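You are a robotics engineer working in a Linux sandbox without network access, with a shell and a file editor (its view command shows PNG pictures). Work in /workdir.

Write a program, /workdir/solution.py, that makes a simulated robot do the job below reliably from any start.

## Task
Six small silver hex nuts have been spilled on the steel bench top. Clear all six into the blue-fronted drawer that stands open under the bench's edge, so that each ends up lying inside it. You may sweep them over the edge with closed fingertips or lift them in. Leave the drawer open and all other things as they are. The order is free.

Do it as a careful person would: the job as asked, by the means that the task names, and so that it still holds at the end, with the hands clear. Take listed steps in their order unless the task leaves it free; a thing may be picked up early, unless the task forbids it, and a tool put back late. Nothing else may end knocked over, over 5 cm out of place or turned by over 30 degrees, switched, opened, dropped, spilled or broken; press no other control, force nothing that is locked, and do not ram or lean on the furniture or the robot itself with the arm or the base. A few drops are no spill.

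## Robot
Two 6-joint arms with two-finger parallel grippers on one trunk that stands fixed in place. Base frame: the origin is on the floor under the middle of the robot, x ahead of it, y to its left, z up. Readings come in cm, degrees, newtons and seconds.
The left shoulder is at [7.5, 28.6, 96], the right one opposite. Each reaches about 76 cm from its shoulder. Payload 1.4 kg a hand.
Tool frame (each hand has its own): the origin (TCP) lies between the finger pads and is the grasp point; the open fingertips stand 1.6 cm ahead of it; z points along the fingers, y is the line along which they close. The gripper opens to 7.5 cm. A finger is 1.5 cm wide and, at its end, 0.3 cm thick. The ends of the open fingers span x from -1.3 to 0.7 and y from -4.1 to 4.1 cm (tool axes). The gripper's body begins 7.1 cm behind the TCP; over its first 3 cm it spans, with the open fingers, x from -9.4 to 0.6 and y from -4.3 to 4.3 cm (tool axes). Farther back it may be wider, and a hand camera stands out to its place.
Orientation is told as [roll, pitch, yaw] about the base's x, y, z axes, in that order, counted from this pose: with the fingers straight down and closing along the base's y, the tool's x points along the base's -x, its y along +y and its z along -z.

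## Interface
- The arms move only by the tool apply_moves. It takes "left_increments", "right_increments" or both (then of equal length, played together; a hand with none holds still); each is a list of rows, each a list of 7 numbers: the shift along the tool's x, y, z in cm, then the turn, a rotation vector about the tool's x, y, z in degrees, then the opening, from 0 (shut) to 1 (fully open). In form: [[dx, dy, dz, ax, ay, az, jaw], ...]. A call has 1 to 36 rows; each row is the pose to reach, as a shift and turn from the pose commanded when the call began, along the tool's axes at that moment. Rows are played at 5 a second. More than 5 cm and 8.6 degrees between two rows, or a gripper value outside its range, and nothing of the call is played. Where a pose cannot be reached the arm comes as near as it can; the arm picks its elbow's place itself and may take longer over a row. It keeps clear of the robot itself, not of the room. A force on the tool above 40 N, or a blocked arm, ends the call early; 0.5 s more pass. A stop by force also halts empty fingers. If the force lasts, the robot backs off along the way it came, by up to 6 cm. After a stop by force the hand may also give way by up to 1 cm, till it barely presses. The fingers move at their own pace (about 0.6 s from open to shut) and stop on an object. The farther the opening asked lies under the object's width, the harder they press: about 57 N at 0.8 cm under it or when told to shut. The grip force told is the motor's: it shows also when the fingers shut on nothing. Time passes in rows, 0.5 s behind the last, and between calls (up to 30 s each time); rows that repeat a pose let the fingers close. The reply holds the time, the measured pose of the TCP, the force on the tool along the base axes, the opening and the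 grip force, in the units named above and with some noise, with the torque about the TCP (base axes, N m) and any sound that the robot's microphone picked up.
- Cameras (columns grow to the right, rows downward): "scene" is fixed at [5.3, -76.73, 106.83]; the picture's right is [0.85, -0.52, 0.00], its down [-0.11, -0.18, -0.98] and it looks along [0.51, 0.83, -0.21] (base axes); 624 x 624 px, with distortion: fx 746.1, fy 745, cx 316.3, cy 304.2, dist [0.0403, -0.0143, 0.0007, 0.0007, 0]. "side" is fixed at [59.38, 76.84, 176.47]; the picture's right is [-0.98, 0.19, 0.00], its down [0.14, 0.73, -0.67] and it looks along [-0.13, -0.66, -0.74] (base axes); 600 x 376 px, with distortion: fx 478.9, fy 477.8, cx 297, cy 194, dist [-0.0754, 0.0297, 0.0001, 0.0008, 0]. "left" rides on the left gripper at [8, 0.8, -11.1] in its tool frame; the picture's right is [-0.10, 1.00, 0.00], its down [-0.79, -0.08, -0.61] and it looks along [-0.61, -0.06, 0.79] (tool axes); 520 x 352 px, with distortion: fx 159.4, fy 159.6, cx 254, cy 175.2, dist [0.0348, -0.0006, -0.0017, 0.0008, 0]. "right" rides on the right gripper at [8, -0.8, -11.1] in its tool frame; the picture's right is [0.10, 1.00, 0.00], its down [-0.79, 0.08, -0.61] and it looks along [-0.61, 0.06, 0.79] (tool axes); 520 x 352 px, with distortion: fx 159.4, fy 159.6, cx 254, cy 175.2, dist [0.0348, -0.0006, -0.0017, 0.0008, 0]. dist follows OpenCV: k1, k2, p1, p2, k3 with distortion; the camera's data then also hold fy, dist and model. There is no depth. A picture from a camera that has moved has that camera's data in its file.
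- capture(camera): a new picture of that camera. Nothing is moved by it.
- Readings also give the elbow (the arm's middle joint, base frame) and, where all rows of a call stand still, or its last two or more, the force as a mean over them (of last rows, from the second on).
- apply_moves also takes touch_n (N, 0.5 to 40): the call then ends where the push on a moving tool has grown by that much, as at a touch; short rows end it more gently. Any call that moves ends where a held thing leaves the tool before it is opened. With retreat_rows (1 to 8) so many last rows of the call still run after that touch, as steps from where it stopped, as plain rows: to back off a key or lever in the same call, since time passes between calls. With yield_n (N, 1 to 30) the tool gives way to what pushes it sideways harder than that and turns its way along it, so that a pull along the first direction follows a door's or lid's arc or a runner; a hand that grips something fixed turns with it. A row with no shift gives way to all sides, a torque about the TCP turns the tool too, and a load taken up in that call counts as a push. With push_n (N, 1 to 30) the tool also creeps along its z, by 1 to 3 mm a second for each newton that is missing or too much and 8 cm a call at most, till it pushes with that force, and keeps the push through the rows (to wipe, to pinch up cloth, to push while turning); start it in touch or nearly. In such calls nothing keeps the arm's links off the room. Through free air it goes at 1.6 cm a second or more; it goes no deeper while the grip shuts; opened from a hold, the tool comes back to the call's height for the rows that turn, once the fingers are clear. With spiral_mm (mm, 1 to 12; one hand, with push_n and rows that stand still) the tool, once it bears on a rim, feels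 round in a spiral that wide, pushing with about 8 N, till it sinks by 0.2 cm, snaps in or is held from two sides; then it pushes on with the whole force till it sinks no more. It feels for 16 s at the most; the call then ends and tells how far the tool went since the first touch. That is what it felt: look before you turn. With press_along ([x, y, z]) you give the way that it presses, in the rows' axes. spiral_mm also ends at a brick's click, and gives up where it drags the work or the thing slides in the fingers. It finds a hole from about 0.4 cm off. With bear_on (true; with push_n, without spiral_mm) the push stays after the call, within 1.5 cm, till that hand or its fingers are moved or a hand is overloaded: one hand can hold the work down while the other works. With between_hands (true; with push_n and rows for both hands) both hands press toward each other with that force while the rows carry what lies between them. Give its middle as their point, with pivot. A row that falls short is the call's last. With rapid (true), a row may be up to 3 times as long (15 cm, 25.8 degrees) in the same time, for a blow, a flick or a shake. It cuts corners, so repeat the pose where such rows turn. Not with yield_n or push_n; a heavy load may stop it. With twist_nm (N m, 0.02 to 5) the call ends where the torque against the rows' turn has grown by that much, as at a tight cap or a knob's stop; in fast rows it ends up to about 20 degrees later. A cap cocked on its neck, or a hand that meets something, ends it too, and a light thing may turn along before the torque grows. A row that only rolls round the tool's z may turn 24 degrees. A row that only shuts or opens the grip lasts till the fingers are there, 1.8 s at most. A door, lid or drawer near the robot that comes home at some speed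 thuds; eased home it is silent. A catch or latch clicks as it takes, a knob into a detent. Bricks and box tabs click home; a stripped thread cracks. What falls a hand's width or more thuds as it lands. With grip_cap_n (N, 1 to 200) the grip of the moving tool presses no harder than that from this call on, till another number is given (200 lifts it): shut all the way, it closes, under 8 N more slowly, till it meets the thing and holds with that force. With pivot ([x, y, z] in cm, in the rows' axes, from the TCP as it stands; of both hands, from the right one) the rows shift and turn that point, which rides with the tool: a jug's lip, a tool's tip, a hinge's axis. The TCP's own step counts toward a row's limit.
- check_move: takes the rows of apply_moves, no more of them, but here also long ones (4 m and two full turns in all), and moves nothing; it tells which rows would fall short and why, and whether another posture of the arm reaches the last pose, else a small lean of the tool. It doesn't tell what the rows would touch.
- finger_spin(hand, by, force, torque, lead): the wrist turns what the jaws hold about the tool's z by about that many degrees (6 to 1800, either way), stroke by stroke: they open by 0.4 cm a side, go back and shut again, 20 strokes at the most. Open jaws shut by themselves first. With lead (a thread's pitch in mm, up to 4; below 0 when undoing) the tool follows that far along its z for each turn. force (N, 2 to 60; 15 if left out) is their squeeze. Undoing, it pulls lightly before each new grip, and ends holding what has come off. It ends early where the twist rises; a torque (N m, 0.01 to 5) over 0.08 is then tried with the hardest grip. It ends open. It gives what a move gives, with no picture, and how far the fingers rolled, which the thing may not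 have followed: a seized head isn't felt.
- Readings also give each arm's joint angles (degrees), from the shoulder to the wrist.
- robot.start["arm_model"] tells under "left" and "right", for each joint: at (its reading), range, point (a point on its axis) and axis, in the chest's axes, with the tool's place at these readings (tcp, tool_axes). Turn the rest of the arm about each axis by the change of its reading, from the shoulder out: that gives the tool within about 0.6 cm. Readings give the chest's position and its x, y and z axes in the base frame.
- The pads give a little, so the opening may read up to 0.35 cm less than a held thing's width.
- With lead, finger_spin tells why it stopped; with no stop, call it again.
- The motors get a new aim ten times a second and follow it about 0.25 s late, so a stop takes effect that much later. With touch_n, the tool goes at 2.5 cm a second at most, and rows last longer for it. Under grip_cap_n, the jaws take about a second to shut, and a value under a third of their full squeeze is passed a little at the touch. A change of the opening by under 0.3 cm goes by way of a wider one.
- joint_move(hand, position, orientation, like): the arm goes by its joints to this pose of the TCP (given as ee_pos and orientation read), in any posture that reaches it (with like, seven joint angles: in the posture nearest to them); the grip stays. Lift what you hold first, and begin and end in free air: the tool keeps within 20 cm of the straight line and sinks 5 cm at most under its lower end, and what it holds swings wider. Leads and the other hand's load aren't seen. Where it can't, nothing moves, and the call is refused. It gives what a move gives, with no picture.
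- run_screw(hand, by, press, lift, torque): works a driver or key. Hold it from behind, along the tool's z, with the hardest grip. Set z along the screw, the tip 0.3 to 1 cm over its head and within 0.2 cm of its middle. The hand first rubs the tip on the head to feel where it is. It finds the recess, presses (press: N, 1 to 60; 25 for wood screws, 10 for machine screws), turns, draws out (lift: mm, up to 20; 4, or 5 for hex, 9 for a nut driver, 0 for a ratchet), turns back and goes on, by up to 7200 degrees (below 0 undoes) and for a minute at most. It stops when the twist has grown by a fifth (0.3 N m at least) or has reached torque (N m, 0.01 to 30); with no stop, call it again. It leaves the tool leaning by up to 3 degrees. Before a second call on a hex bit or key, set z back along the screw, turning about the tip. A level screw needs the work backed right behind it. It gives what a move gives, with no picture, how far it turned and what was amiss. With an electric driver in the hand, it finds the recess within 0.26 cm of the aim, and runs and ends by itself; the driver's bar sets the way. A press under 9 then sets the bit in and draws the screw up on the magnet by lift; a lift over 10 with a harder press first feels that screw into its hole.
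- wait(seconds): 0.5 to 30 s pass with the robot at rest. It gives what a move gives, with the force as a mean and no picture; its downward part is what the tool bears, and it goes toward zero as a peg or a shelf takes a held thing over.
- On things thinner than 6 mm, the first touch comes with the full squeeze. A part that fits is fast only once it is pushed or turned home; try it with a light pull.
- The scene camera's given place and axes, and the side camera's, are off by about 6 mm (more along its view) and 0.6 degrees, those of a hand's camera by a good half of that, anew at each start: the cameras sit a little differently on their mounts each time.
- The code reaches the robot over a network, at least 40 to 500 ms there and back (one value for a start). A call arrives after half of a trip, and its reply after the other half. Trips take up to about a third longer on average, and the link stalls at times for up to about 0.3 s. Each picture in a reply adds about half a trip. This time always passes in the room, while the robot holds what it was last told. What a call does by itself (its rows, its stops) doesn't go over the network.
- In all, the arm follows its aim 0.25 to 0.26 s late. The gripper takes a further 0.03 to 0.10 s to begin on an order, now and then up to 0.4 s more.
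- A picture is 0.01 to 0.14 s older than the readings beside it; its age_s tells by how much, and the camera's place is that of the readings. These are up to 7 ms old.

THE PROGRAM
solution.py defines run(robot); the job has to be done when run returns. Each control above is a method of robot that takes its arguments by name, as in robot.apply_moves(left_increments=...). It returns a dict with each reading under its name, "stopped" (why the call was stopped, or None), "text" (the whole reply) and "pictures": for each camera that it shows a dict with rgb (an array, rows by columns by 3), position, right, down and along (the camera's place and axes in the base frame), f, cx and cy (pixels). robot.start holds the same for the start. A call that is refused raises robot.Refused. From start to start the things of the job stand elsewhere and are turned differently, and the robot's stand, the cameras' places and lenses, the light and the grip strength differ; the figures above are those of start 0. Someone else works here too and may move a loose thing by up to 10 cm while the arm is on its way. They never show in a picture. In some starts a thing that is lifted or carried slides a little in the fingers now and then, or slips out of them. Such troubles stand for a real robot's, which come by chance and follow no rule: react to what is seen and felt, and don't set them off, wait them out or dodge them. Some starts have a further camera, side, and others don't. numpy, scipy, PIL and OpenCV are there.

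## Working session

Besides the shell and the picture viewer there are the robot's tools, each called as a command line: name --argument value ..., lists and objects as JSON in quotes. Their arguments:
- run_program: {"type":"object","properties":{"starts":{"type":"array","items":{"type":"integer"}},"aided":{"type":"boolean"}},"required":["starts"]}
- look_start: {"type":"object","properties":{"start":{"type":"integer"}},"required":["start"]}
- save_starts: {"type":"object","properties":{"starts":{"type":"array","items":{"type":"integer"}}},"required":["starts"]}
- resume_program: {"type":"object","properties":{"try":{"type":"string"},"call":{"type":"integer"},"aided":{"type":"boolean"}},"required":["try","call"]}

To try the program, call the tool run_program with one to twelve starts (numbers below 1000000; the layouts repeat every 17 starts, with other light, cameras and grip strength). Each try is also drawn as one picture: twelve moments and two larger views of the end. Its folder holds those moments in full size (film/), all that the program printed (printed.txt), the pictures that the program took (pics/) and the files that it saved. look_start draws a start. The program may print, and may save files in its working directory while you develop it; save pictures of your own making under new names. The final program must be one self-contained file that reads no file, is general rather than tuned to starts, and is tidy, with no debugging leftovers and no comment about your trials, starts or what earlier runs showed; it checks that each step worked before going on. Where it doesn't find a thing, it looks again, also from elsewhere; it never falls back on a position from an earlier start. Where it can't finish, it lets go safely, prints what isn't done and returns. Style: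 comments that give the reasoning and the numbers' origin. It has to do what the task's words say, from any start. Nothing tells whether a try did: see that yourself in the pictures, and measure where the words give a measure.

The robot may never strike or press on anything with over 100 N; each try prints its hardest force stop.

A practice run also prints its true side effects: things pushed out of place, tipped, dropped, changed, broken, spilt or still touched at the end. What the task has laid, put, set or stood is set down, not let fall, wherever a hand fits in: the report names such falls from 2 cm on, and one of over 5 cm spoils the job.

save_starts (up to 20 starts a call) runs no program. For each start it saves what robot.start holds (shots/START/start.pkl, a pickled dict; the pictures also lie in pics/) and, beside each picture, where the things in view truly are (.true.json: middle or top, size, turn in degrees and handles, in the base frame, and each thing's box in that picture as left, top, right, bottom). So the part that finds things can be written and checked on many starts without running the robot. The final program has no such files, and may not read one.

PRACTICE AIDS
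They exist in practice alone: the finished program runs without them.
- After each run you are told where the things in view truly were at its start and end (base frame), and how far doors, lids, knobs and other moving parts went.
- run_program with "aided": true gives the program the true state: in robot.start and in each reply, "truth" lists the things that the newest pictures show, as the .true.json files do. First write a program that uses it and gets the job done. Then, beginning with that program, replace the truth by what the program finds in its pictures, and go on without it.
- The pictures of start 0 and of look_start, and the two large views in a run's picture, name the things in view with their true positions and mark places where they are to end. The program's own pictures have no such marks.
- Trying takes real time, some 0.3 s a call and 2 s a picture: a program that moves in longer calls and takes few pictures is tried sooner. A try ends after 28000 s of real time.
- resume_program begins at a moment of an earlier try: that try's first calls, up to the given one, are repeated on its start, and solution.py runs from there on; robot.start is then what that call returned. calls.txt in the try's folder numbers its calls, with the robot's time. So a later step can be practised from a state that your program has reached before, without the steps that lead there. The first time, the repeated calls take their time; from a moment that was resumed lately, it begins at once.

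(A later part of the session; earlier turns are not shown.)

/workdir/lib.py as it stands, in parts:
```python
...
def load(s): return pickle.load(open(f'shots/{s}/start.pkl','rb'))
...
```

run_program --starts '[213,214,215,216,217,218,219,220,221,222,223,224]'

```text
start 213: the program ran to its end; ended at 426 s after 287 calls; force stops 0; side effects: none; picture: runs/026_start213/film.png
truly, at the start (base frame, cm): nut middle [43.5, 0.2, 82.4], turned -82.0 degrees; left bench drawer top [45.0, 0.0, 66.4], turned -90.0 degrees; nut middle [57.5, -18.4, 82.4], turned 123.0 degrees; nut middle [50.6, -0.8, 82.4], turned -126.0 degrees; nut middle [57.2, -8.3, 82.4], turned -113.0 degrees; nut middle [49.8, 21.4, 82.4], turned 19.0 degrees; nut middle [49.1, 6.8, 82.4], turned -118.0 degrees; left bench drawer middle [35.6, 0.0, 70.0], slid to 16.0 (shut 0.0, open 38.0); flat screwdriver middle [39.0, 12.0, 67.9], turned -93.0 degrees; tape measure middle [33.0, -14.0, 69.7], turned -70.0 degrees; pliers middle [47.2, 11.8, 67.2], turned -85.0 degrees; locating pin middle [65.4, 2.5, 82.6], turned -176.0 degrees; socket middle [44.0, -12.0, 67.8], turned -90.0 degrees; locating pin middle [71.0, 14.1, 86.8], turned -90.0 degrees; locating pin middle [71.0, 10.4, 86.8], turned -90.0 degrees; locating pin middle [71.0, 6.6, 86.8], turned -90.0 degrees
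truly, at the end (base frame, cm): nut middle [30.5, 11.9, 66.8], turned -148.0 degrees; left bench drawer top [45.0, 0.0, 66.4], turned -90.0 degrees; nut middle [30.6, -3.7, 66.8], turned -152.0 degrees; nut middle [30.7, 2.6, 66.8], turned 179.0 degrees; nut middle [30.7, -6.7, 66.8], turned -43.0 degrees; nut middle [30.6, 5.8, 66.8], turned -62.0 degrees; nut middle [30.4, 8.7, 66.8], turned -180.0 degrees; tape measure middle [32.9, -14.0, 69.7], turned -70.0 degrees; flat screwdriver middle [39.0, 12.0, 67.9], turned -93.0 degrees; socket middle [44.0, -12.0, 67.8], turned -90.0 degrees; pliers middle [47.2, 11.8, 67.2], turned -85.0 degrees
truly, parts that move: left bench drawer slides from 0 (shut) to 380 (open) mm: 160 at the start, 159.9 to 160.3 on the way, 160.3 at the end
Done: 6 nuts were set down in the drawer, and 6 are seen in it.

start 214: the program ran to its end; ended at 473 s after 315 calls; force stops 0; side effects: none; picture: runs/026_start214/film.png
truly, at the start (base frame, cm): nut middle [44.8, 5.3, 82.4], turned -158.0 degrees; left bench drawer top [45.0, 5.0, 66.4], turned -90.0 degrees; nut middle [53.6, 0.3, 82.4], turned -18.0 degrees; nut middle [49.6, 10.0, 82.4], turned -60.0 degrees; nut middle [49.1, 15.7, 82.4], turned -156.0 degrees; nut middle [39.4, 19.1, 82.4], turned 121.0 degrees; nut middle [53.6, 19.6, 82.4], turned 19.0 degrees; tape measure middle [33.0, -9.0, 69.7], turned -70.0 degrees; left bench drawer middle [35.6, 5.0, 70.0], slid to 16.0 (shut 0.0, open 38.0); socket middle [44.0, -7.0, 67.8], turned -90.0 degrees; flat screwdriver middle [39.0, 17.0, 67.9], turned -93.0 degrees; pliers middle [47.3, 16.8, 67.2], turned -85.0 degrees; locating pin middle [65.4, 7.5, 82.6], turned -176.0 degrees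; locating pin middle [71.0, 19.1, 86.8], turned -90.0 degrees; locating pin middle [71.0, 15.4, 86.8], turned -90.0 degrees
truly, at the end (base frame, cm): nut middle [30.4, 10.1, 66.8], turned 149.0 degrees; left bench drawer top [45.0, 5.0, 66.4], turned -90.0 degrees; nut middle [30.3, 3.7, 66.8], turned -88.0 degrees; nut middle [30.4, 6.9, 66.8], turned -127.0 degrees; nut middle [30.4, 16.9, 66.8], turned 134.0 degrees; nut middle [30.3, 13.6, 66.8], turned 60.0 degrees; nut middle [30.6, -0.1, 66.8], turned -60.0 degrees; flat screwdriver middle [39.0, 17.0, 67.9], turned -93.0 degrees; tape measure middle [33.0, -9.0, 69.7], turned -70.0 degrees; pliers middle [47.2, 16.8, 67.2], turned -85.0 degrees; left bench drawer middle [35.5, 5.0, 70.0], slid to 16.02 (shut 0.0, open 38.0); socket middle [44.0, -7.0, 67.8], turned -90.0 degrees
truly, parts that move: left bench drawer slides from 0 (shut) to 380 (open) mm: 160 at the start, 159.9 to 160.2 on the way, 160.2 at the end
Done: 6 nuts were set down in the drawer, and 6 are seen in it.

start 215: the program ran to its end; ended at 452 s after 338 calls; force stops 0; side effects: none; picture: runs/026_start215/film.png
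truly, at the start (base frame, cm): nut middle [37.7, -4.4, 82.4], turned -28.0 degrees; nut middle [59.0, -8.5, 82.4], turned -16.0 degrees; nut middle [41.9, -9.3, 82.4], turned -49.0 degrees; nut middle [58.0, 9.4, 82.4], turned 34.0 degrees; nut middle [57.1, 3.9, 82.4], turned 120.0 degrees; nut middle [49.1, 14.2, 82.4], turned -137.0 degrees; tape measure middle [33.0, -14.0, 69.7], turned -70.0 degrees; left bench drawer middle [35.6, 0.0, 70.0], slid to 16.0 (shut 0.0, open 38.0); flat screwdriver middle [39.0, 12.0, 67.9], turned -93.0 degrees; socket middle [44.0, -12.0, 67.8], turned -90.0 degrees; locating pin middle [65.4, 2.5, 82.6], turned -176.0 degrees; locating pin middle [71.0, 10.4, 86.8], turned -90.0 degrees; locating pin middle [71.0, 14.1, 86.8], turned -90.0 degrees; locating pin middle [71.0, 6.6, 86.8], turned -90.0 degrees; pin block middle [71.0, 8.5, 83.7], turned -90.0 degrees; engine block middle [73.0, -21.0, 89.0], turned -86.0 degrees
truly, at the end (base frame, cm): nut middle [30.6, -6.6, 66.8], turned 30.0 degrees; nut middle [30.4, -0.3, 66.8], turned 49.0 degrees; nut middle [30.4, -3.4, 66.8], turned 14.0 degrees; nut middle [30.4, 6.4, 66.8], turned -45.0 degrees; nut middle [30.4, 9.3, 66.8], turned 57.0 degrees; nut middle [30.4, 12.2, 66.8], turned 151.0 degrees; tape measure middle [33.0, -14.0, 69.7], turned -70.0 degrees; flat screwdriver middle [39.0, 12.0, 67.9], turned -93.0 degrees; socket middle [44.0, -12.0, 67.8], turned -90.0 degrees
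truly, parts that move: left bench drawer slides from 0 (shut) to 380 (open) mm: 160 at the start, 159.9 to 160.2 on the way, 160.1 at the end
Done: 6 nuts were set down in the drawer, and 6 are seen in it.

start 216: the program ran to its end; ended at 415 s after 296 calls; force stops 0; side effects: none; picture: runs/026_start216/film.png
truly, at the start (base frame, cm): nut middle [48.2, -4.1, 82.4], turned 133.0 degrees; nut middle [59.4, -7.7, 82.4], turned 88.0 degrees; nut middle [42.8, -6.2, 82.4], turned -153.0 degrees; nut middle [50.0, -14.5, 82.4], turned -23.0 degrees; nut middle [52.7, 9.6, 82.4], turned -27.0 degrees; nut middle [38.8, 7.2, 82.4], turned 103.0 degrees; tape measure middle [33.0, -14.0, 69.7], turned -70.0 degrees; left bench drawer middle [35.6, 0.0, 70.0], slid to 16.0 (shut 0.0, open 38.0); flat screwdriver middle [39.0, 12.0, 67.9], turned -93.0 degrees; locating pin middle [65.4, 2.5, 82.6], turned -176.0 degrees; engine block middle [73.0, -21.0, 89.0], turned -86.0 degrees
truly, at the end (base frame, cm): nut middle [30.6, -2.9, 66.8], turned -126.0 degrees; nut middle [30.7, 2.6, 66.8], turned 148.0 degrees; nut middle [30.7, -6.5, 66.8], turned -91.0 degrees; nut middle [30.5, -0.3, 66.8], turned 12.0 degrees; nut middle [30.5, 8.5, 66.8], turned -90.0 degrees; nut middle [30.3, 12.0, 66.8], turned 30.0 degrees; tape measure middle [33.0, -14.0, 69.7], turned -70.0 degrees; flat screwdriver middle [39.0, 12.0, 67.9], turned -93.0 degrees
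truly, parts that move: left bench drawer slides from 0 (shut) to 380 (open) mm: 160 at the start, 159.9 to 160.2 on the way, 160.2 at the end
Done: 6 nuts were set down in the drawer, and 6 are seen in it.

start 217: the program ran to its end; ended at 389 s after 288 calls; force stops 0; side effects: none; picture: runs/026_start217/film.png
truly, at the start (base frame, cm): nut middle [41.3, -15.4, 82.4], turned -69.0 degrees; nut middle [54.4, -5.2, 82.4], turned -38.0 degrees; nut middle [47.9, 2.2, 82.4], turned 71.0 degrees; nut middle [57.5, 13.7, 82.4], turned 115.0 degrees; nut middle [42.7, 21.2, 82.4], turned 67.0 degrees; nut middle [42.6, 16.7, 82.4], turned 117.0 degrees; tape measure middle [33.0, -14.0, 69.7], turned -70.0 degrees; left bench drawer middle [35.6, 0.0, 70.0], slid to 16.0 (shut 0.0, open 38.0); flat screwdriver middle [39.0, 12.0, 67.9], turned -93.0 degrees; locating pin middle [65.4, 2.5, 82.6], turned -176.0 degrees; locating pin middle [71.0, 14.1, 86.8], turned -90.0 degrees; locating pin middle [71.0, 10.4, 86.8], turned -90.0 degrees; 50 mm flat hem roller middle [71.0, 32.3, 84.5], turned -90.0 degrees; locating pin middle [71.0, 6.6, 86.8], turned -90.0 degrees; pin block middle [71.0, 8.5, 83.7], turned -90.0 degrees; roller rack middle [71.0, 36.0, 84.3], turned -90.0 degrees
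truly, at the end (base frame, cm): nut middle [30.7, -5.7, 66.8], turned -3.0 degrees; nut middle [30.5, -3.4, 66.8], turned 28.0 degrees; nut middle [30.6, 6.2, 66.8], turned 30.0 degrees; nut middle [30.6, 2.5, 66.8], turned 31.0 degrees; nut middle [30.6, 8.9, 66.8], turned -14.0 degrees; nut middle [30.6, 12.2, 66.8], turned 29.0 degrees; tape measure middle [33.0, -14.0, 69.7], turned -70.0 degrees; flat screwdriver middle [39.0, 12.0, 67.9], turned -93.0 degrees
truly, parts that move: left bench drawer slides from 0 (shut) to 380 (open) mm: 160 at the start, 159.9 to 160.2 on the way, 160.1 at the end
Done: 6 nuts were set down in the drawer, and 6 are seen in it.

start 218: the program ran to its end; ended at 432 s after 338 calls; force stops 0; side effects: none; picture: runs/026_start218/film.png
truly, at the start (base frame, cm): nut middle [46.5, -20.8, 82.4], turned -11.0 degrees; left bench drawer top [50.0, 0.0, 66.4], turned -90.0 degrees; nut middle [47.6, -14.6, 82.4], turned -123.0 degrees; nut middle [47.9, -0.2, 82.4], turned -29.0 degrees; nut middle [48.5, -9.2, 82.4], turned -119.0 degrees; nut middle [59.4, 17.0, 82.4], turned 163.0 degrees; nut middle [48.4, 8.2, 82.4], turned 175.0 degrees; left bench drawer middle [40.6, 0.0, 70.0], slid to 16.0 (shut 0.0, open 38.0); flat screwdriver middle [44.0, 12.0, 67.9], turned -93.0 degrees; pliers middle [52.2, 11.8, 67.2], turned -85.0 degrees; tape measure middle [38.0, -14.0, 69.7], turned -70.0 degrees; socket middle [49.0, -12.0, 67.8], turned -90.0 degrees; locating pin middle [70.4, 2.5, 82.6], turned -176.0 degrees
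truly, at the end (base frame, cm): nut middle [35.5, -6.0, 66.8], turned 67.0 degrees; left bench drawer top [50.0, 0.0, 66.4], turned -90.0 degrees; nut middle [35.5, -2.5, 66.8], turned -54.0 degrees; nut middle [35.3, 12.0, 66.8], turned -71.0 degrees; nut middle [35.8, 0.6, 66.8], turned -29.0 degrees; nut middle [35.4, 5.3, 66.8], turned 91.0 degrees; nut middle [35.3, 8.5, 66.8], turned 109.0 degrees; tape measure middle [37.9, -14.0, 69.7], turned -70.0 degrees; flat screwdriver middle [44.0, 12.0, 67.9], turned -93.0 degrees; socket middle [49.0, -12.0, 67.8], turned -90.0 degrees
truly, parts that move: left bench drawer slides from 0 (shut) to 380 (open) mm: 160 at the start, 160 to 160.4 on the way, 160.4 at the end
right hand: stopped in row 12 (right hand): the held thing left the tool; the commanded pose is now the measured one
Done: 6 nuts were set down in the drawer, and 6 are seen in it.

start 219: the program ran to its end; ended at 445 s after 339 calls; force stops 0; side effects: none; picture: runs/026_start219/film.png
truly, at the start (base frame, cm): nut middle [49.6, -4.2, 82.4], turned -179.0 degrees; nut middle [54.8, -7.5, 82.4], turned -112.0 degrees; nut middle [38.9, -4.7, 82.4], turned 126.0 degrees; nut middle [49.2, -12.2, 82.4], turned -20.0 degrees; nut middle [39.7, 10.4, 82.4], turned 31.0 degrees; nut middle [55.7, 14.3, 82.4], turned -151.0 degrees; tape measure middle [33.0, -14.0, 69.7], turned -70.0 degrees; left bench drawer middle [35.6, 0.0, 70.0], slid to 16.0 (shut 0.0, open 38.0); flat screwdriver middle [39.0, 12.0, 67.9], turned -93.0 degrees; locating pin middle [65.4, 2.5, 82.6], turned -176.0 degrees; engine block middle [73.0, -21.0, 89.0], turned -86.0 degrees; locating pin middle [71.0, 14.1, 86.8], turned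 -90.0 degrees; locating pin middle [71.0, 10.4, 86.8], turned -90.0 degrees
truly, at the end (base frame, cm): nut middle [30.6, 0.2, 66.8], turned -119.0 degrees; nut middle [30.7, 3.7, 66.8], turned -30.0 degrees; nut middle [30.6, -6.4, 66.8], turned 178.0 degrees; nut middle [30.7, -2.6, 66.8], turned 46.0 degrees; nut middle [30.3, 12.3, 66.8], turned -31.0 degrees; nut middle [30.5, 9.3, 66.8], turned 151.0 degrees; tape measure middle [32.9, -14.0, 69.7], turned -70.0 degrees; flat screwdriver middle [38.9, 12.0, 67.9], turned -93.0 degrees
truly, parts that move: left bench drawer slides from 0 (shut) to 380 (open) mm: 160 at the start, 159.9 to 160.5 on the way, 160.5 at the end
Done: 6 nuts were set down in the drawer, and 6 are seen in it.

start 220: the program ran to its end; ended at 413 s after 299 calls; force stops 0; side effects: none; picture: runs/026_start220/film.png
truly, at the start (base frame, cm): nut middle [53.4, 6.5, 82.4], turned -26.0 degrees; nut middle [62.7, -12.4, 82.4], turned 154.0 degrees; nut middle [47.2, 15.2, 82.4], turned -156.0 degrees; nut middle [55.7, -8.0, 82.4], turned 76.0 degrees; nut middle [38.1, 12.4, 82.4], turned 37.0 degrees; nut middle [55.1, 24.2, 82.4], turned 73.0 degrees; tape measure middle [33.0, -9.0, 69.7], turned -70.0 degrees; flat screwdriver middle [39.0, 17.0, 67.9], turned -93.0 degrees; left bench drawer middle [35.6, 5.0, 70.0], slid to 16.0 (shut 0.0, open 38.0); locating pin middle [65.4, 7.5, 82.6], turned -176.0 degrees; locating pin middle [71.0, 19.1, 86.8], turned -90.0 degrees; locating pin middle [71.0, 15.4, 86.8], turned -90.0 degrees; locating pin middle [71.0, 11.6, 86.8], turned -90.0 degrees; pin block middle [71.0, 13.5, 83.7], turned -90.0 degrees; engine block middle [73.0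, -16.0, 89.0], turned -86.0 degrees; 50 mm flat hem roller middle [71.0, 37.3, 84.5], turned -90.0 degrees
truly, at the end (base frame, cm): nut middle [30.6, 10.3, 66.8], turned -88.0 degrees; nut middle [30.6, 0.8, 66.8], turned -114.0 degrees; nut middle [30.5, 13.7, 66.8], turned 137.0 degrees; nut middle [30.6, -1.6, 66.8], turned 150.0 degrees; nut middle [30.6, 17.0, 66.8], turned -30.0 degrees; nut middle [30.5, 7.2, 66.8], turned -12.0 degrees; flat screwdriver middle [39.0, 17.0, 67.9], turned -93.0 degrees; tape measure middle [33.0, -9.0, 69.7], turned -70.0 degrees; left bench drawer middle [35.5, 5.0, 70.0], slid to 16.01 (shut 0.0, open 38.0)
truly, parts that move: left bench drawer slides from 0 (shut) to 380 (open) mm: 160 at the start, 160 to 160.1 on the way, 160.1 at the end
Done: 6 nuts were set down in the drawer, and 6 are seen in it.

start 221: the program ran to its end; ended at 596 s after 373 calls; force stops 0; side effects: none; picture: runs/026_start221/film.png
truly, at the start (base frame, cm): nut middle [64.1, -14.6, 82.4], turned 67.0 degrees; nut middle [63.3, -26.8, 82.4], turned 128.0 degrees; nut middle [53.4, -16.4, 82.4], turned 39.0 degrees; nut middle [56.7, -9.6, 82.4], turned -60.0 degrees; nut middle [47.2, 5.3, 82.4], turned 145.0 degrees; nut middle [51.7, 9.6, 82.4], turned 152.0 degrees; left bench drawer middle [40.6, -5.0, 70.0], slid to 16.0 (shut 0.0, open 38.0); tape measure middle [38.0, -19.0, 69.7], turned -70.0 degrees; flat screwdriver middle [44.0, 7.0, 67.9], turned -93.0 degrees
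truly, at the end (base frame, cm): nut middle [35.7, -2.9, 66.8], turned 147.0 degrees; nut middle [35.7, -5.9, 66.8], turned -152.0 degrees; nut middle [35.6, -11.9, 66.8], turned 108.0 degrees; nut middle [35.7, -8.8, 66.8], turned 10.0 degrees; nut middle [35.5, 7.3, 66.8], turned 89.0 degrees; nut middle [35.5, 4.0, 66.8], turned 91.0 degrees; tape measure middle [38.0, -19.0, 69.7], turned -70.0 degrees; socket middle [49.0, -17.0, 67.8], turned -90.0 degrees; left bench drawer middle [40.6, -5.0, 70.0], slid to 15.99 (shut 0.0, open 38.0); flat screwdriver middle [44.0, 7.0, 67.9], turned -93.0 degrees
truly, parts that move: left bench drawer slides from 0 (shut) to 380 (open) mm: 160 at the start, 159.9 to 160.1 on the way, 159.9 at the end; cradle lock lever turns from 0 (shut) to 80 (open) degrees: 0 at the start, 0 to 0 on the way, 0 at the end
right hand: the fingers did not shut on a nut
Done: 6 nuts were set down in the drawer, and 6 are seen in it.

start 222: the program ran to its end; ended at 395 s after 302 calls; force stops 0; side effects: none; picture: runs/026_start222/film.png
truly, at the start (base frame, cm): nut middle [39.4, 0.1, 82.4], turned 87.0 degrees; nut middle [60.3, -9.6, 82.4], turned 121.0 degrees; nut middle [53.8, 11.8, 82.4], turned 31.0 degrees; nut middle [50.0, -3.1, 82.4], turned -112.0 degrees; nut middle [48.2, 7.6, 82.4], turned -137.0 degrees; nut middle [45.8, 3.2, 82.4], turned -70.0 degrees; tape measure middle [33.0, -14.0, 69.7], turned -70.0 degrees; left bench drawer middle [35.6, 0.0, 70.0], slid to 16.0 (shut 0.0, open 38.0); flat screwdriver middle [39.0, 12.0, 67.9], turned -93.0 degrees; locating pin middle [65.4, 2.5, 82.6], turned -176.0 degrees; locating pin middle [71.0, 14.1, 86.8], turned -90.0 degrees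; locating pin middle [71.0, 10.4, 86.8], turned -90.0 degrees
truly, at the end (base frame, cm): nut middle [30.4, 11.9, 66.8], turned 30.0 degrees; nut middle [30.6, -3.5, 66.8], turned -153.0 degrees; nut middle [30.7, 2.1, 66.8], turned -30.0 degrees; nut middle [30.5, -6.9, 66.8], turned -49.0 degrees; nut middle [30.6, 5.5, 66.8], turned 149.0 degrees; nut middle [30.5, 8.4, 66.8], turned -128.0 degrees; tape measure middle [32.9, -14.0, 69.7], turned -70.0 degrees; flat screwdriver middle [39.0, 12.0, 67.9], turned -93.0 degrees
truly, parts that move: left bench drawer slides from 0 (shut) to 380 (open) mm: 160 at the start, 159.9 to 160.3 on the way, 160.3 at the end
Done: 6 nuts were set down in the drawer, and 6 are seen in it.

start 223: the program ran to its end; ended at 503 s after 302 calls; force stops 0; side effects: none; picture: runs/026_start223/film.png
truly, at the start (base frame, cm): nut middle [46.2, 6.4, 82.4], turned -4.0 degrees; left bench drawer top [45.0, 5.0, 66.4], turned -90.0 degrees; nut middle [53.7, -10.7, 82.4], turned -7.0 degrees; nut middle [45.7, 17.5, 82.4], turned 36.0 degrees; nut middle [45.9, -5.3, 82.4], turned -135.0 degrees; nut middle [50.9, 7.1, 82.4], turned 136.0 degrees; nut middle [57.9, 8.1, 82.4], turned 150.0 degrees; tape measure middle [33.0, -9.0, 69.7], turned -70.0 degrees; left bench drawer middle [35.6, 5.0, 70.0], slid to 16.0 (shut 0.0, open 38.0); flat screwdriver middle [39.0, 17.0, 67.9], turned -93.0 degrees; socket middle [44.0, -7.0, 67.8], turned -90.0 degrees; pliers middle [47.3, 16.8, 67.2], turned -85.0 degrees; locating pin middle [65.4, 7.5, 82.6], turned -176.0 degrees; locating pin middle [71.0, 11.6, 86.8], turned -90.0 degrees; locating pin middle [71.0, 15.4, 86.8], turned -90.0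 degrees; locating pin middle [71.0, 19.1, 86.8], turned -90.0 degrees
truly, at the end (base frame, cm): nut middle [30.4, 13.6, 66.8], turned -67.0 degrees; left bench drawer top [45.0, 5.0, 66.4], turned -90.0 degrees; nut middle [30.7, 2.3, 66.8], turned 61.0 degrees; nut middle [30.3, 16.4, 66.8], turned -29.0 degrees; nut middle [30.6, -1.2, 66.8], turned -72.0 degrees; nut middle [30.3, 10.1, 66.8], turned 91.0 degrees; nut middle [30.3, 7.0, 66.8], turned 91.0 degrees; flat screwdriver middle [39.0, 17.0, 67.9], turned -93.0 degrees; tape measure middle [32.9, -9.0, 69.7], turned -70.0 degrees; pliers middle [47.2, 16.8, 67.2], turned -85.0 degrees; left bench drawer middle [35.5, 5.0, 70.0], slid to 16.03 (shut 0.0, open 38.0); socket middle [44.0, -7.0, 67.8], turned -90.0 degrees
truly, parts that move: left bench drawer slides from 0 (shut) to 380 (open) mm: 160 at the start, 159.9 to 160.3 on the way, 160.3 at the end
right hand: stopped in row 10 (right hand): the held thing left the tool; the commanded pose is now the measured one
Done: 6 nuts were set down in the drawer, and 6 are seen in it.

start 224: the program ran to its end; ended at 412 s after 299 calls; force stops 0; side effects: none; picture: runs/026_start224/film.png
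truly, at the start (base frame, cm): nut middle [47.3, -3.9, 82.4], turned 153.0 degrees; nut middle [54.5, -0.2, 82.4], turned -36.0 degrees; nut middle [38.1, 9.6, 82.4], turned -137.0 degrees; nut middle [49.1, 9.6, 82.4], turned -148.0 degrees; nut middle [48.3, -0.2, 82.4], turned 110.0 degrees; nut middle [55.6, 27.2, 82.4], turned 159.0 degrees; left bench drawer middle [35.6, 5.0, 70.0], slid to 16.0 (shut 0.0, open 38.0); flat screwdriver middle [39.0, 17.0, 67.9], turned -93.0 degrees; tape measure middle [33.0, -9.0, 69.7], turned -70.0 degrees; locating pin middle [65.4, 7.5, 82.6], turned -176.0 degrees
truly, at the end (base frame, cm): nut middle [30.4, -2.1, 66.8], turned -150.0 degrees; nut middle [30.5, 7.7, 66.8], turned -108.0 degrees; nut middle [30.4, 16.8, 66.8], turned 164.0 degrees; nut middle [30.4, 10.7, 66.8], turned 149.0 degrees; nut middle [30.4, 13.7, 66.8], turned 90.0 degrees; nut middle [30.3, 4.3, 66.8], turned 78.0 degrees; flat screwdriver middle [39.0, 17.0, 67.9], turned -93.0 degrees; tape measure middle [32.9, -9.0, 69.7], turned -70.0 degrees; left bench drawer middle [35.5, 5.0, 70.0], slid to 16.03 (shut 0.0, open 38.0)
truly, parts that move: left bench drawer slides from 0 (shut) to 380 (open) mm: 160 at the start, 159.9 to 160.3 on the way, 160.3 at the end
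Done: 6 nuts were set down in the drawer, and 6 are seen in it.
```

View /workdir/runs/026_start218/film.png

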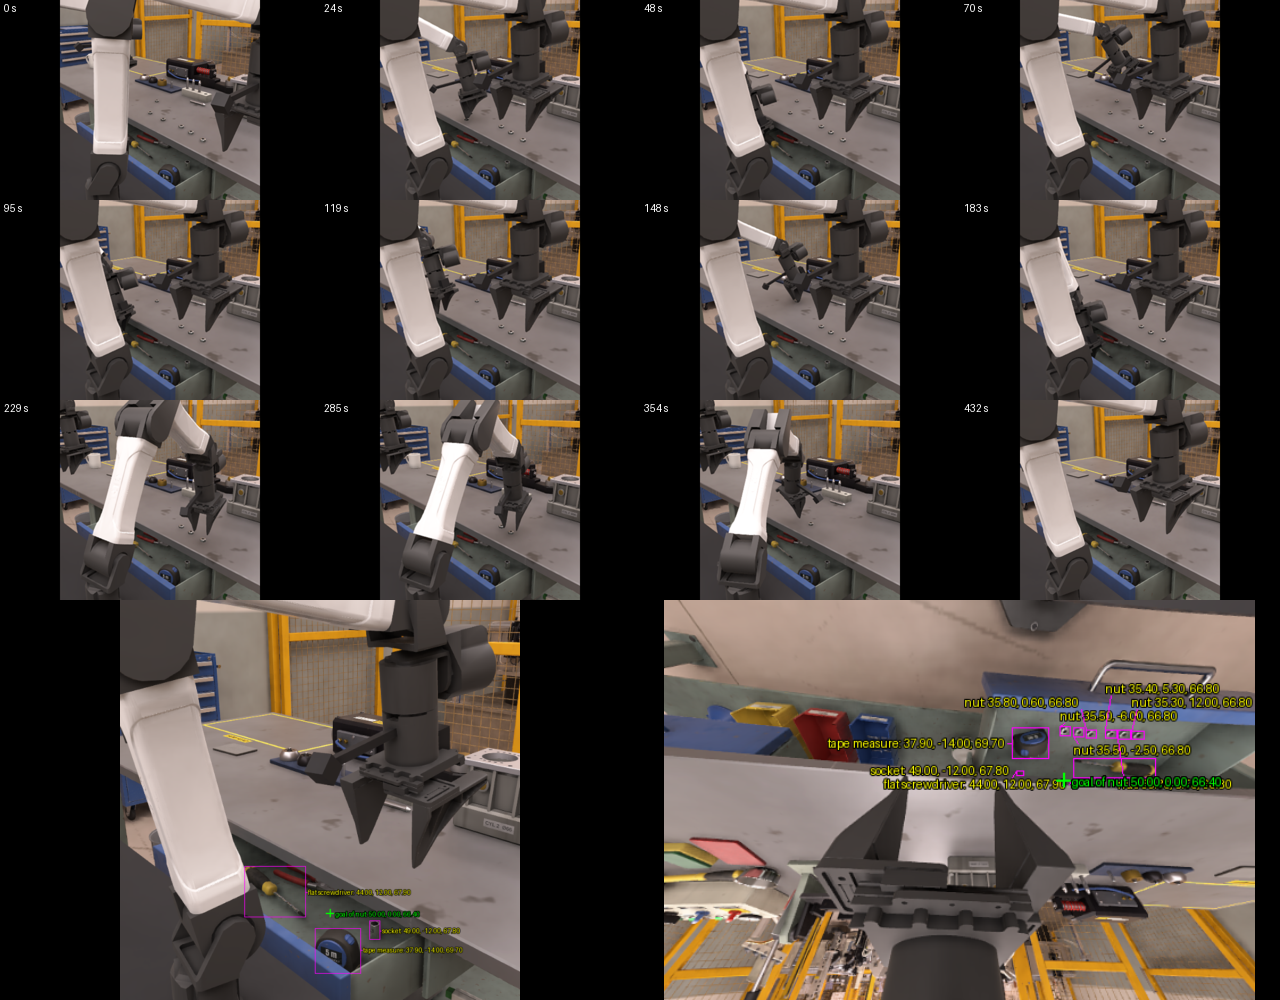

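```bash
cd /workdir && ls runs/026_start218 runs/026_start223 | head -30; for s in 218 223; do echo == $s; grep -n -B8 -A4 "left the tool" runs/026_start$s/calls.txt | cut -c1-260; done; head -5 runs/026_start218/calls.txt | cut -c1-300
```

```text
runs/026_start218:
calls.txt
film
film.png
pics
printed.txt
solution.py

runs/026_start223:
calls.txt
film
film.png
pics
printed.txt
solution.py
== 218
== 223
1 2.4 s apply_moves
2 4.2 s apply_moves
3 7.1 s apply_moves
4 7.2 s capture
5 9.1 s apply_moves
```

```bash
cd /workdir && cat c1.py; for s in 218 223; do echo == $s; python3 - <<EOF
import json,glob
for f in sorted(glob.glob('runs/026_start$s/pics/*right*.json')):
    d=json.load(open(f)); print(f.split('/')[-1][:-5], [round(x,1) for x in d['position']], end=' | ')
print()
EOF
done
```

```text
from ev import *
ims=[]
for a in sys.argv[1:]:
  run,ns=a.split(':'); ns=[int(n) for n in ns.split(',')]
  for s in shots([run]):
    if s['n'] in ns:
        im=np.asarray(s['pic']['rgb'])[:,:,::-1]; im=cv2.resize(im[60:230,155:365],None,fx=2,fy=2,interpolation=cv2.INTER_CUBIC)
        sh=M.Shot(s['pic'],s['tcp'],s['axes'],s['width']); v=M.View(sh,s['error'],s['mount'])
        for f in s['finds']:
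            for n in f['nuts']:
                u=(v.pixels(np.r_[n,f['top']+.8])-[155,60]+.5)*2; cv2.circle(im,(int(u[0]),int(u[1])),2,(0,0,255),-1)
        im=im[::-1,::-1].copy(); cv2.putText(im,f"{run[9:]}:{s['n']}",(2,14),0,.5,(0,255,255),1); ims.append(im)
montage(ims,4,'v/a.png')
== 218
000_right [17.2, -48.2, 109.4] | 186_right [18.3, -5.0, 110.1] | 188_right [24.8, -4.5, 99.0] | 191_right [34.1, -12.8, 101.4] | 193_right [30.7, -4.0, 97.7] | 195_right [37.7, -15.7, 103.4] | 197_right [46.2, -15.7, 96.7] | 199_right [34.9, -24.0, 96.8] | 212_right [35.0, -24.3, 92.1] | 225_right [36.1, -24.1, 92.1] | 232_right [33.7, -16.2, 89.0] | 255_right [37.4, -15.9, 103.9] | 257_right [46.1, -15.7, 96.6] | 259_right [36.5, -19.7, 95.9] | 270_right [37.3, -18.7, 92.2] | 277_right [33.6, -12.9, 88.9] | 299_right [37.6, -16.0, 103.8] | 302_right [46.0, -15.9, 96.3] | 304_right [38.2, -15.4, 96.1] | 314_right [38.6, -14.4, 92.2] | 321_right [37.8, -15.9, 103.5] | 323_right [46.3, -15.7, 96.7] | 325_right [37.7, -12.1, 96.7] | 336_right [37.9, -11.1, 92.3] | 349_right [38.2, -10.8, 92.3] | 356_right [33.7, -9.8, 89.0] | 379_right [31.0, -4.0, 97.7] | 
== 223
000_right [23.2, -12.4, 109.5] | 220_right [18.2, -5.1, 110.2] | 222_right [17.8, -5.0, 100.1] | 224_right [28.0, -13.1, 102.1] | 227_right [30.3, -19.0, 102.0] | 229_right [25.8, 1.0, 97.7] | 231_right [33.2, -16.1, 103.5] | 233_right [42.2, -15.8, 98.7] | 235_right [35.6, -12.8, 96.1] | 248_right [36.4, -11.9, 91.9] | 255_right [33.2, -16.3, 103.3] | 257_right [42.6, -15.8, 98.7] | 259_right [34.0, -11.4, 96.2] | 271_right [34.6, -10.6, 91.9] | 277_right [28.4, -11.9, 88.1] | 300_right [33.1, -16.5, 104.2] | 302_right [42.6, -15.9, 98.9] | 304_right [42.2, -16.6, 96.5] | 316_right [43.0, -15.9, 91.5] | 323_right [28.5, -8.7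, 88.1] | 345_right [25.8, 1.1, 97.7] | 
```

```bash
cd /workdir && python3 - <<'EOF'
import cv2,numpy as np
rows=[]
for s,ns in ((218,(299,314,321,325)),(223,(231,248,255,259))):
    r=[]
    for n in ns:
        im=cv2.imread(f'runs/026_start{s}/pics/{n:03d}_right.png')
        im=cv2.resize(im[40:230,140:380],None,fx=1.7,fy=1.7,interpolation=cv2.INTER_CUBIC)[::-1,::-1].copy()
        cv2.putText(im,f'{s}:{n}',(2,14),0,.5,(0,255,255),1); r.append(im)
    rows.append(np.hstack(r))
cv2.imwrite('v/a.png',np.vstack(rows))
EOF
sed -n 305,322p runs/026_start218/calls.txt | tr '\n' ';'
```

```text
305 386.3 s apply_moves;306 387.4 s apply_moves;307 388.4 s apply_moves;308 388.5 s capture;309 390.3 s apply_moves;310 391.9 s apply_moves;311 394.6 s apply_moves;312 396.6 s apply_moves;313 398.2 s apply_moves;314 398.2 s capture;315 399.5 s apply_moves;316 400.6 s apply_moves;317 401.8 s apply_moves;318 403.0 s apply_moves;319 404.1 s apply_moves;320 405.3 s apply_moves;321 406.5 s apply_moves;322 407.6 s apply_moves;
```

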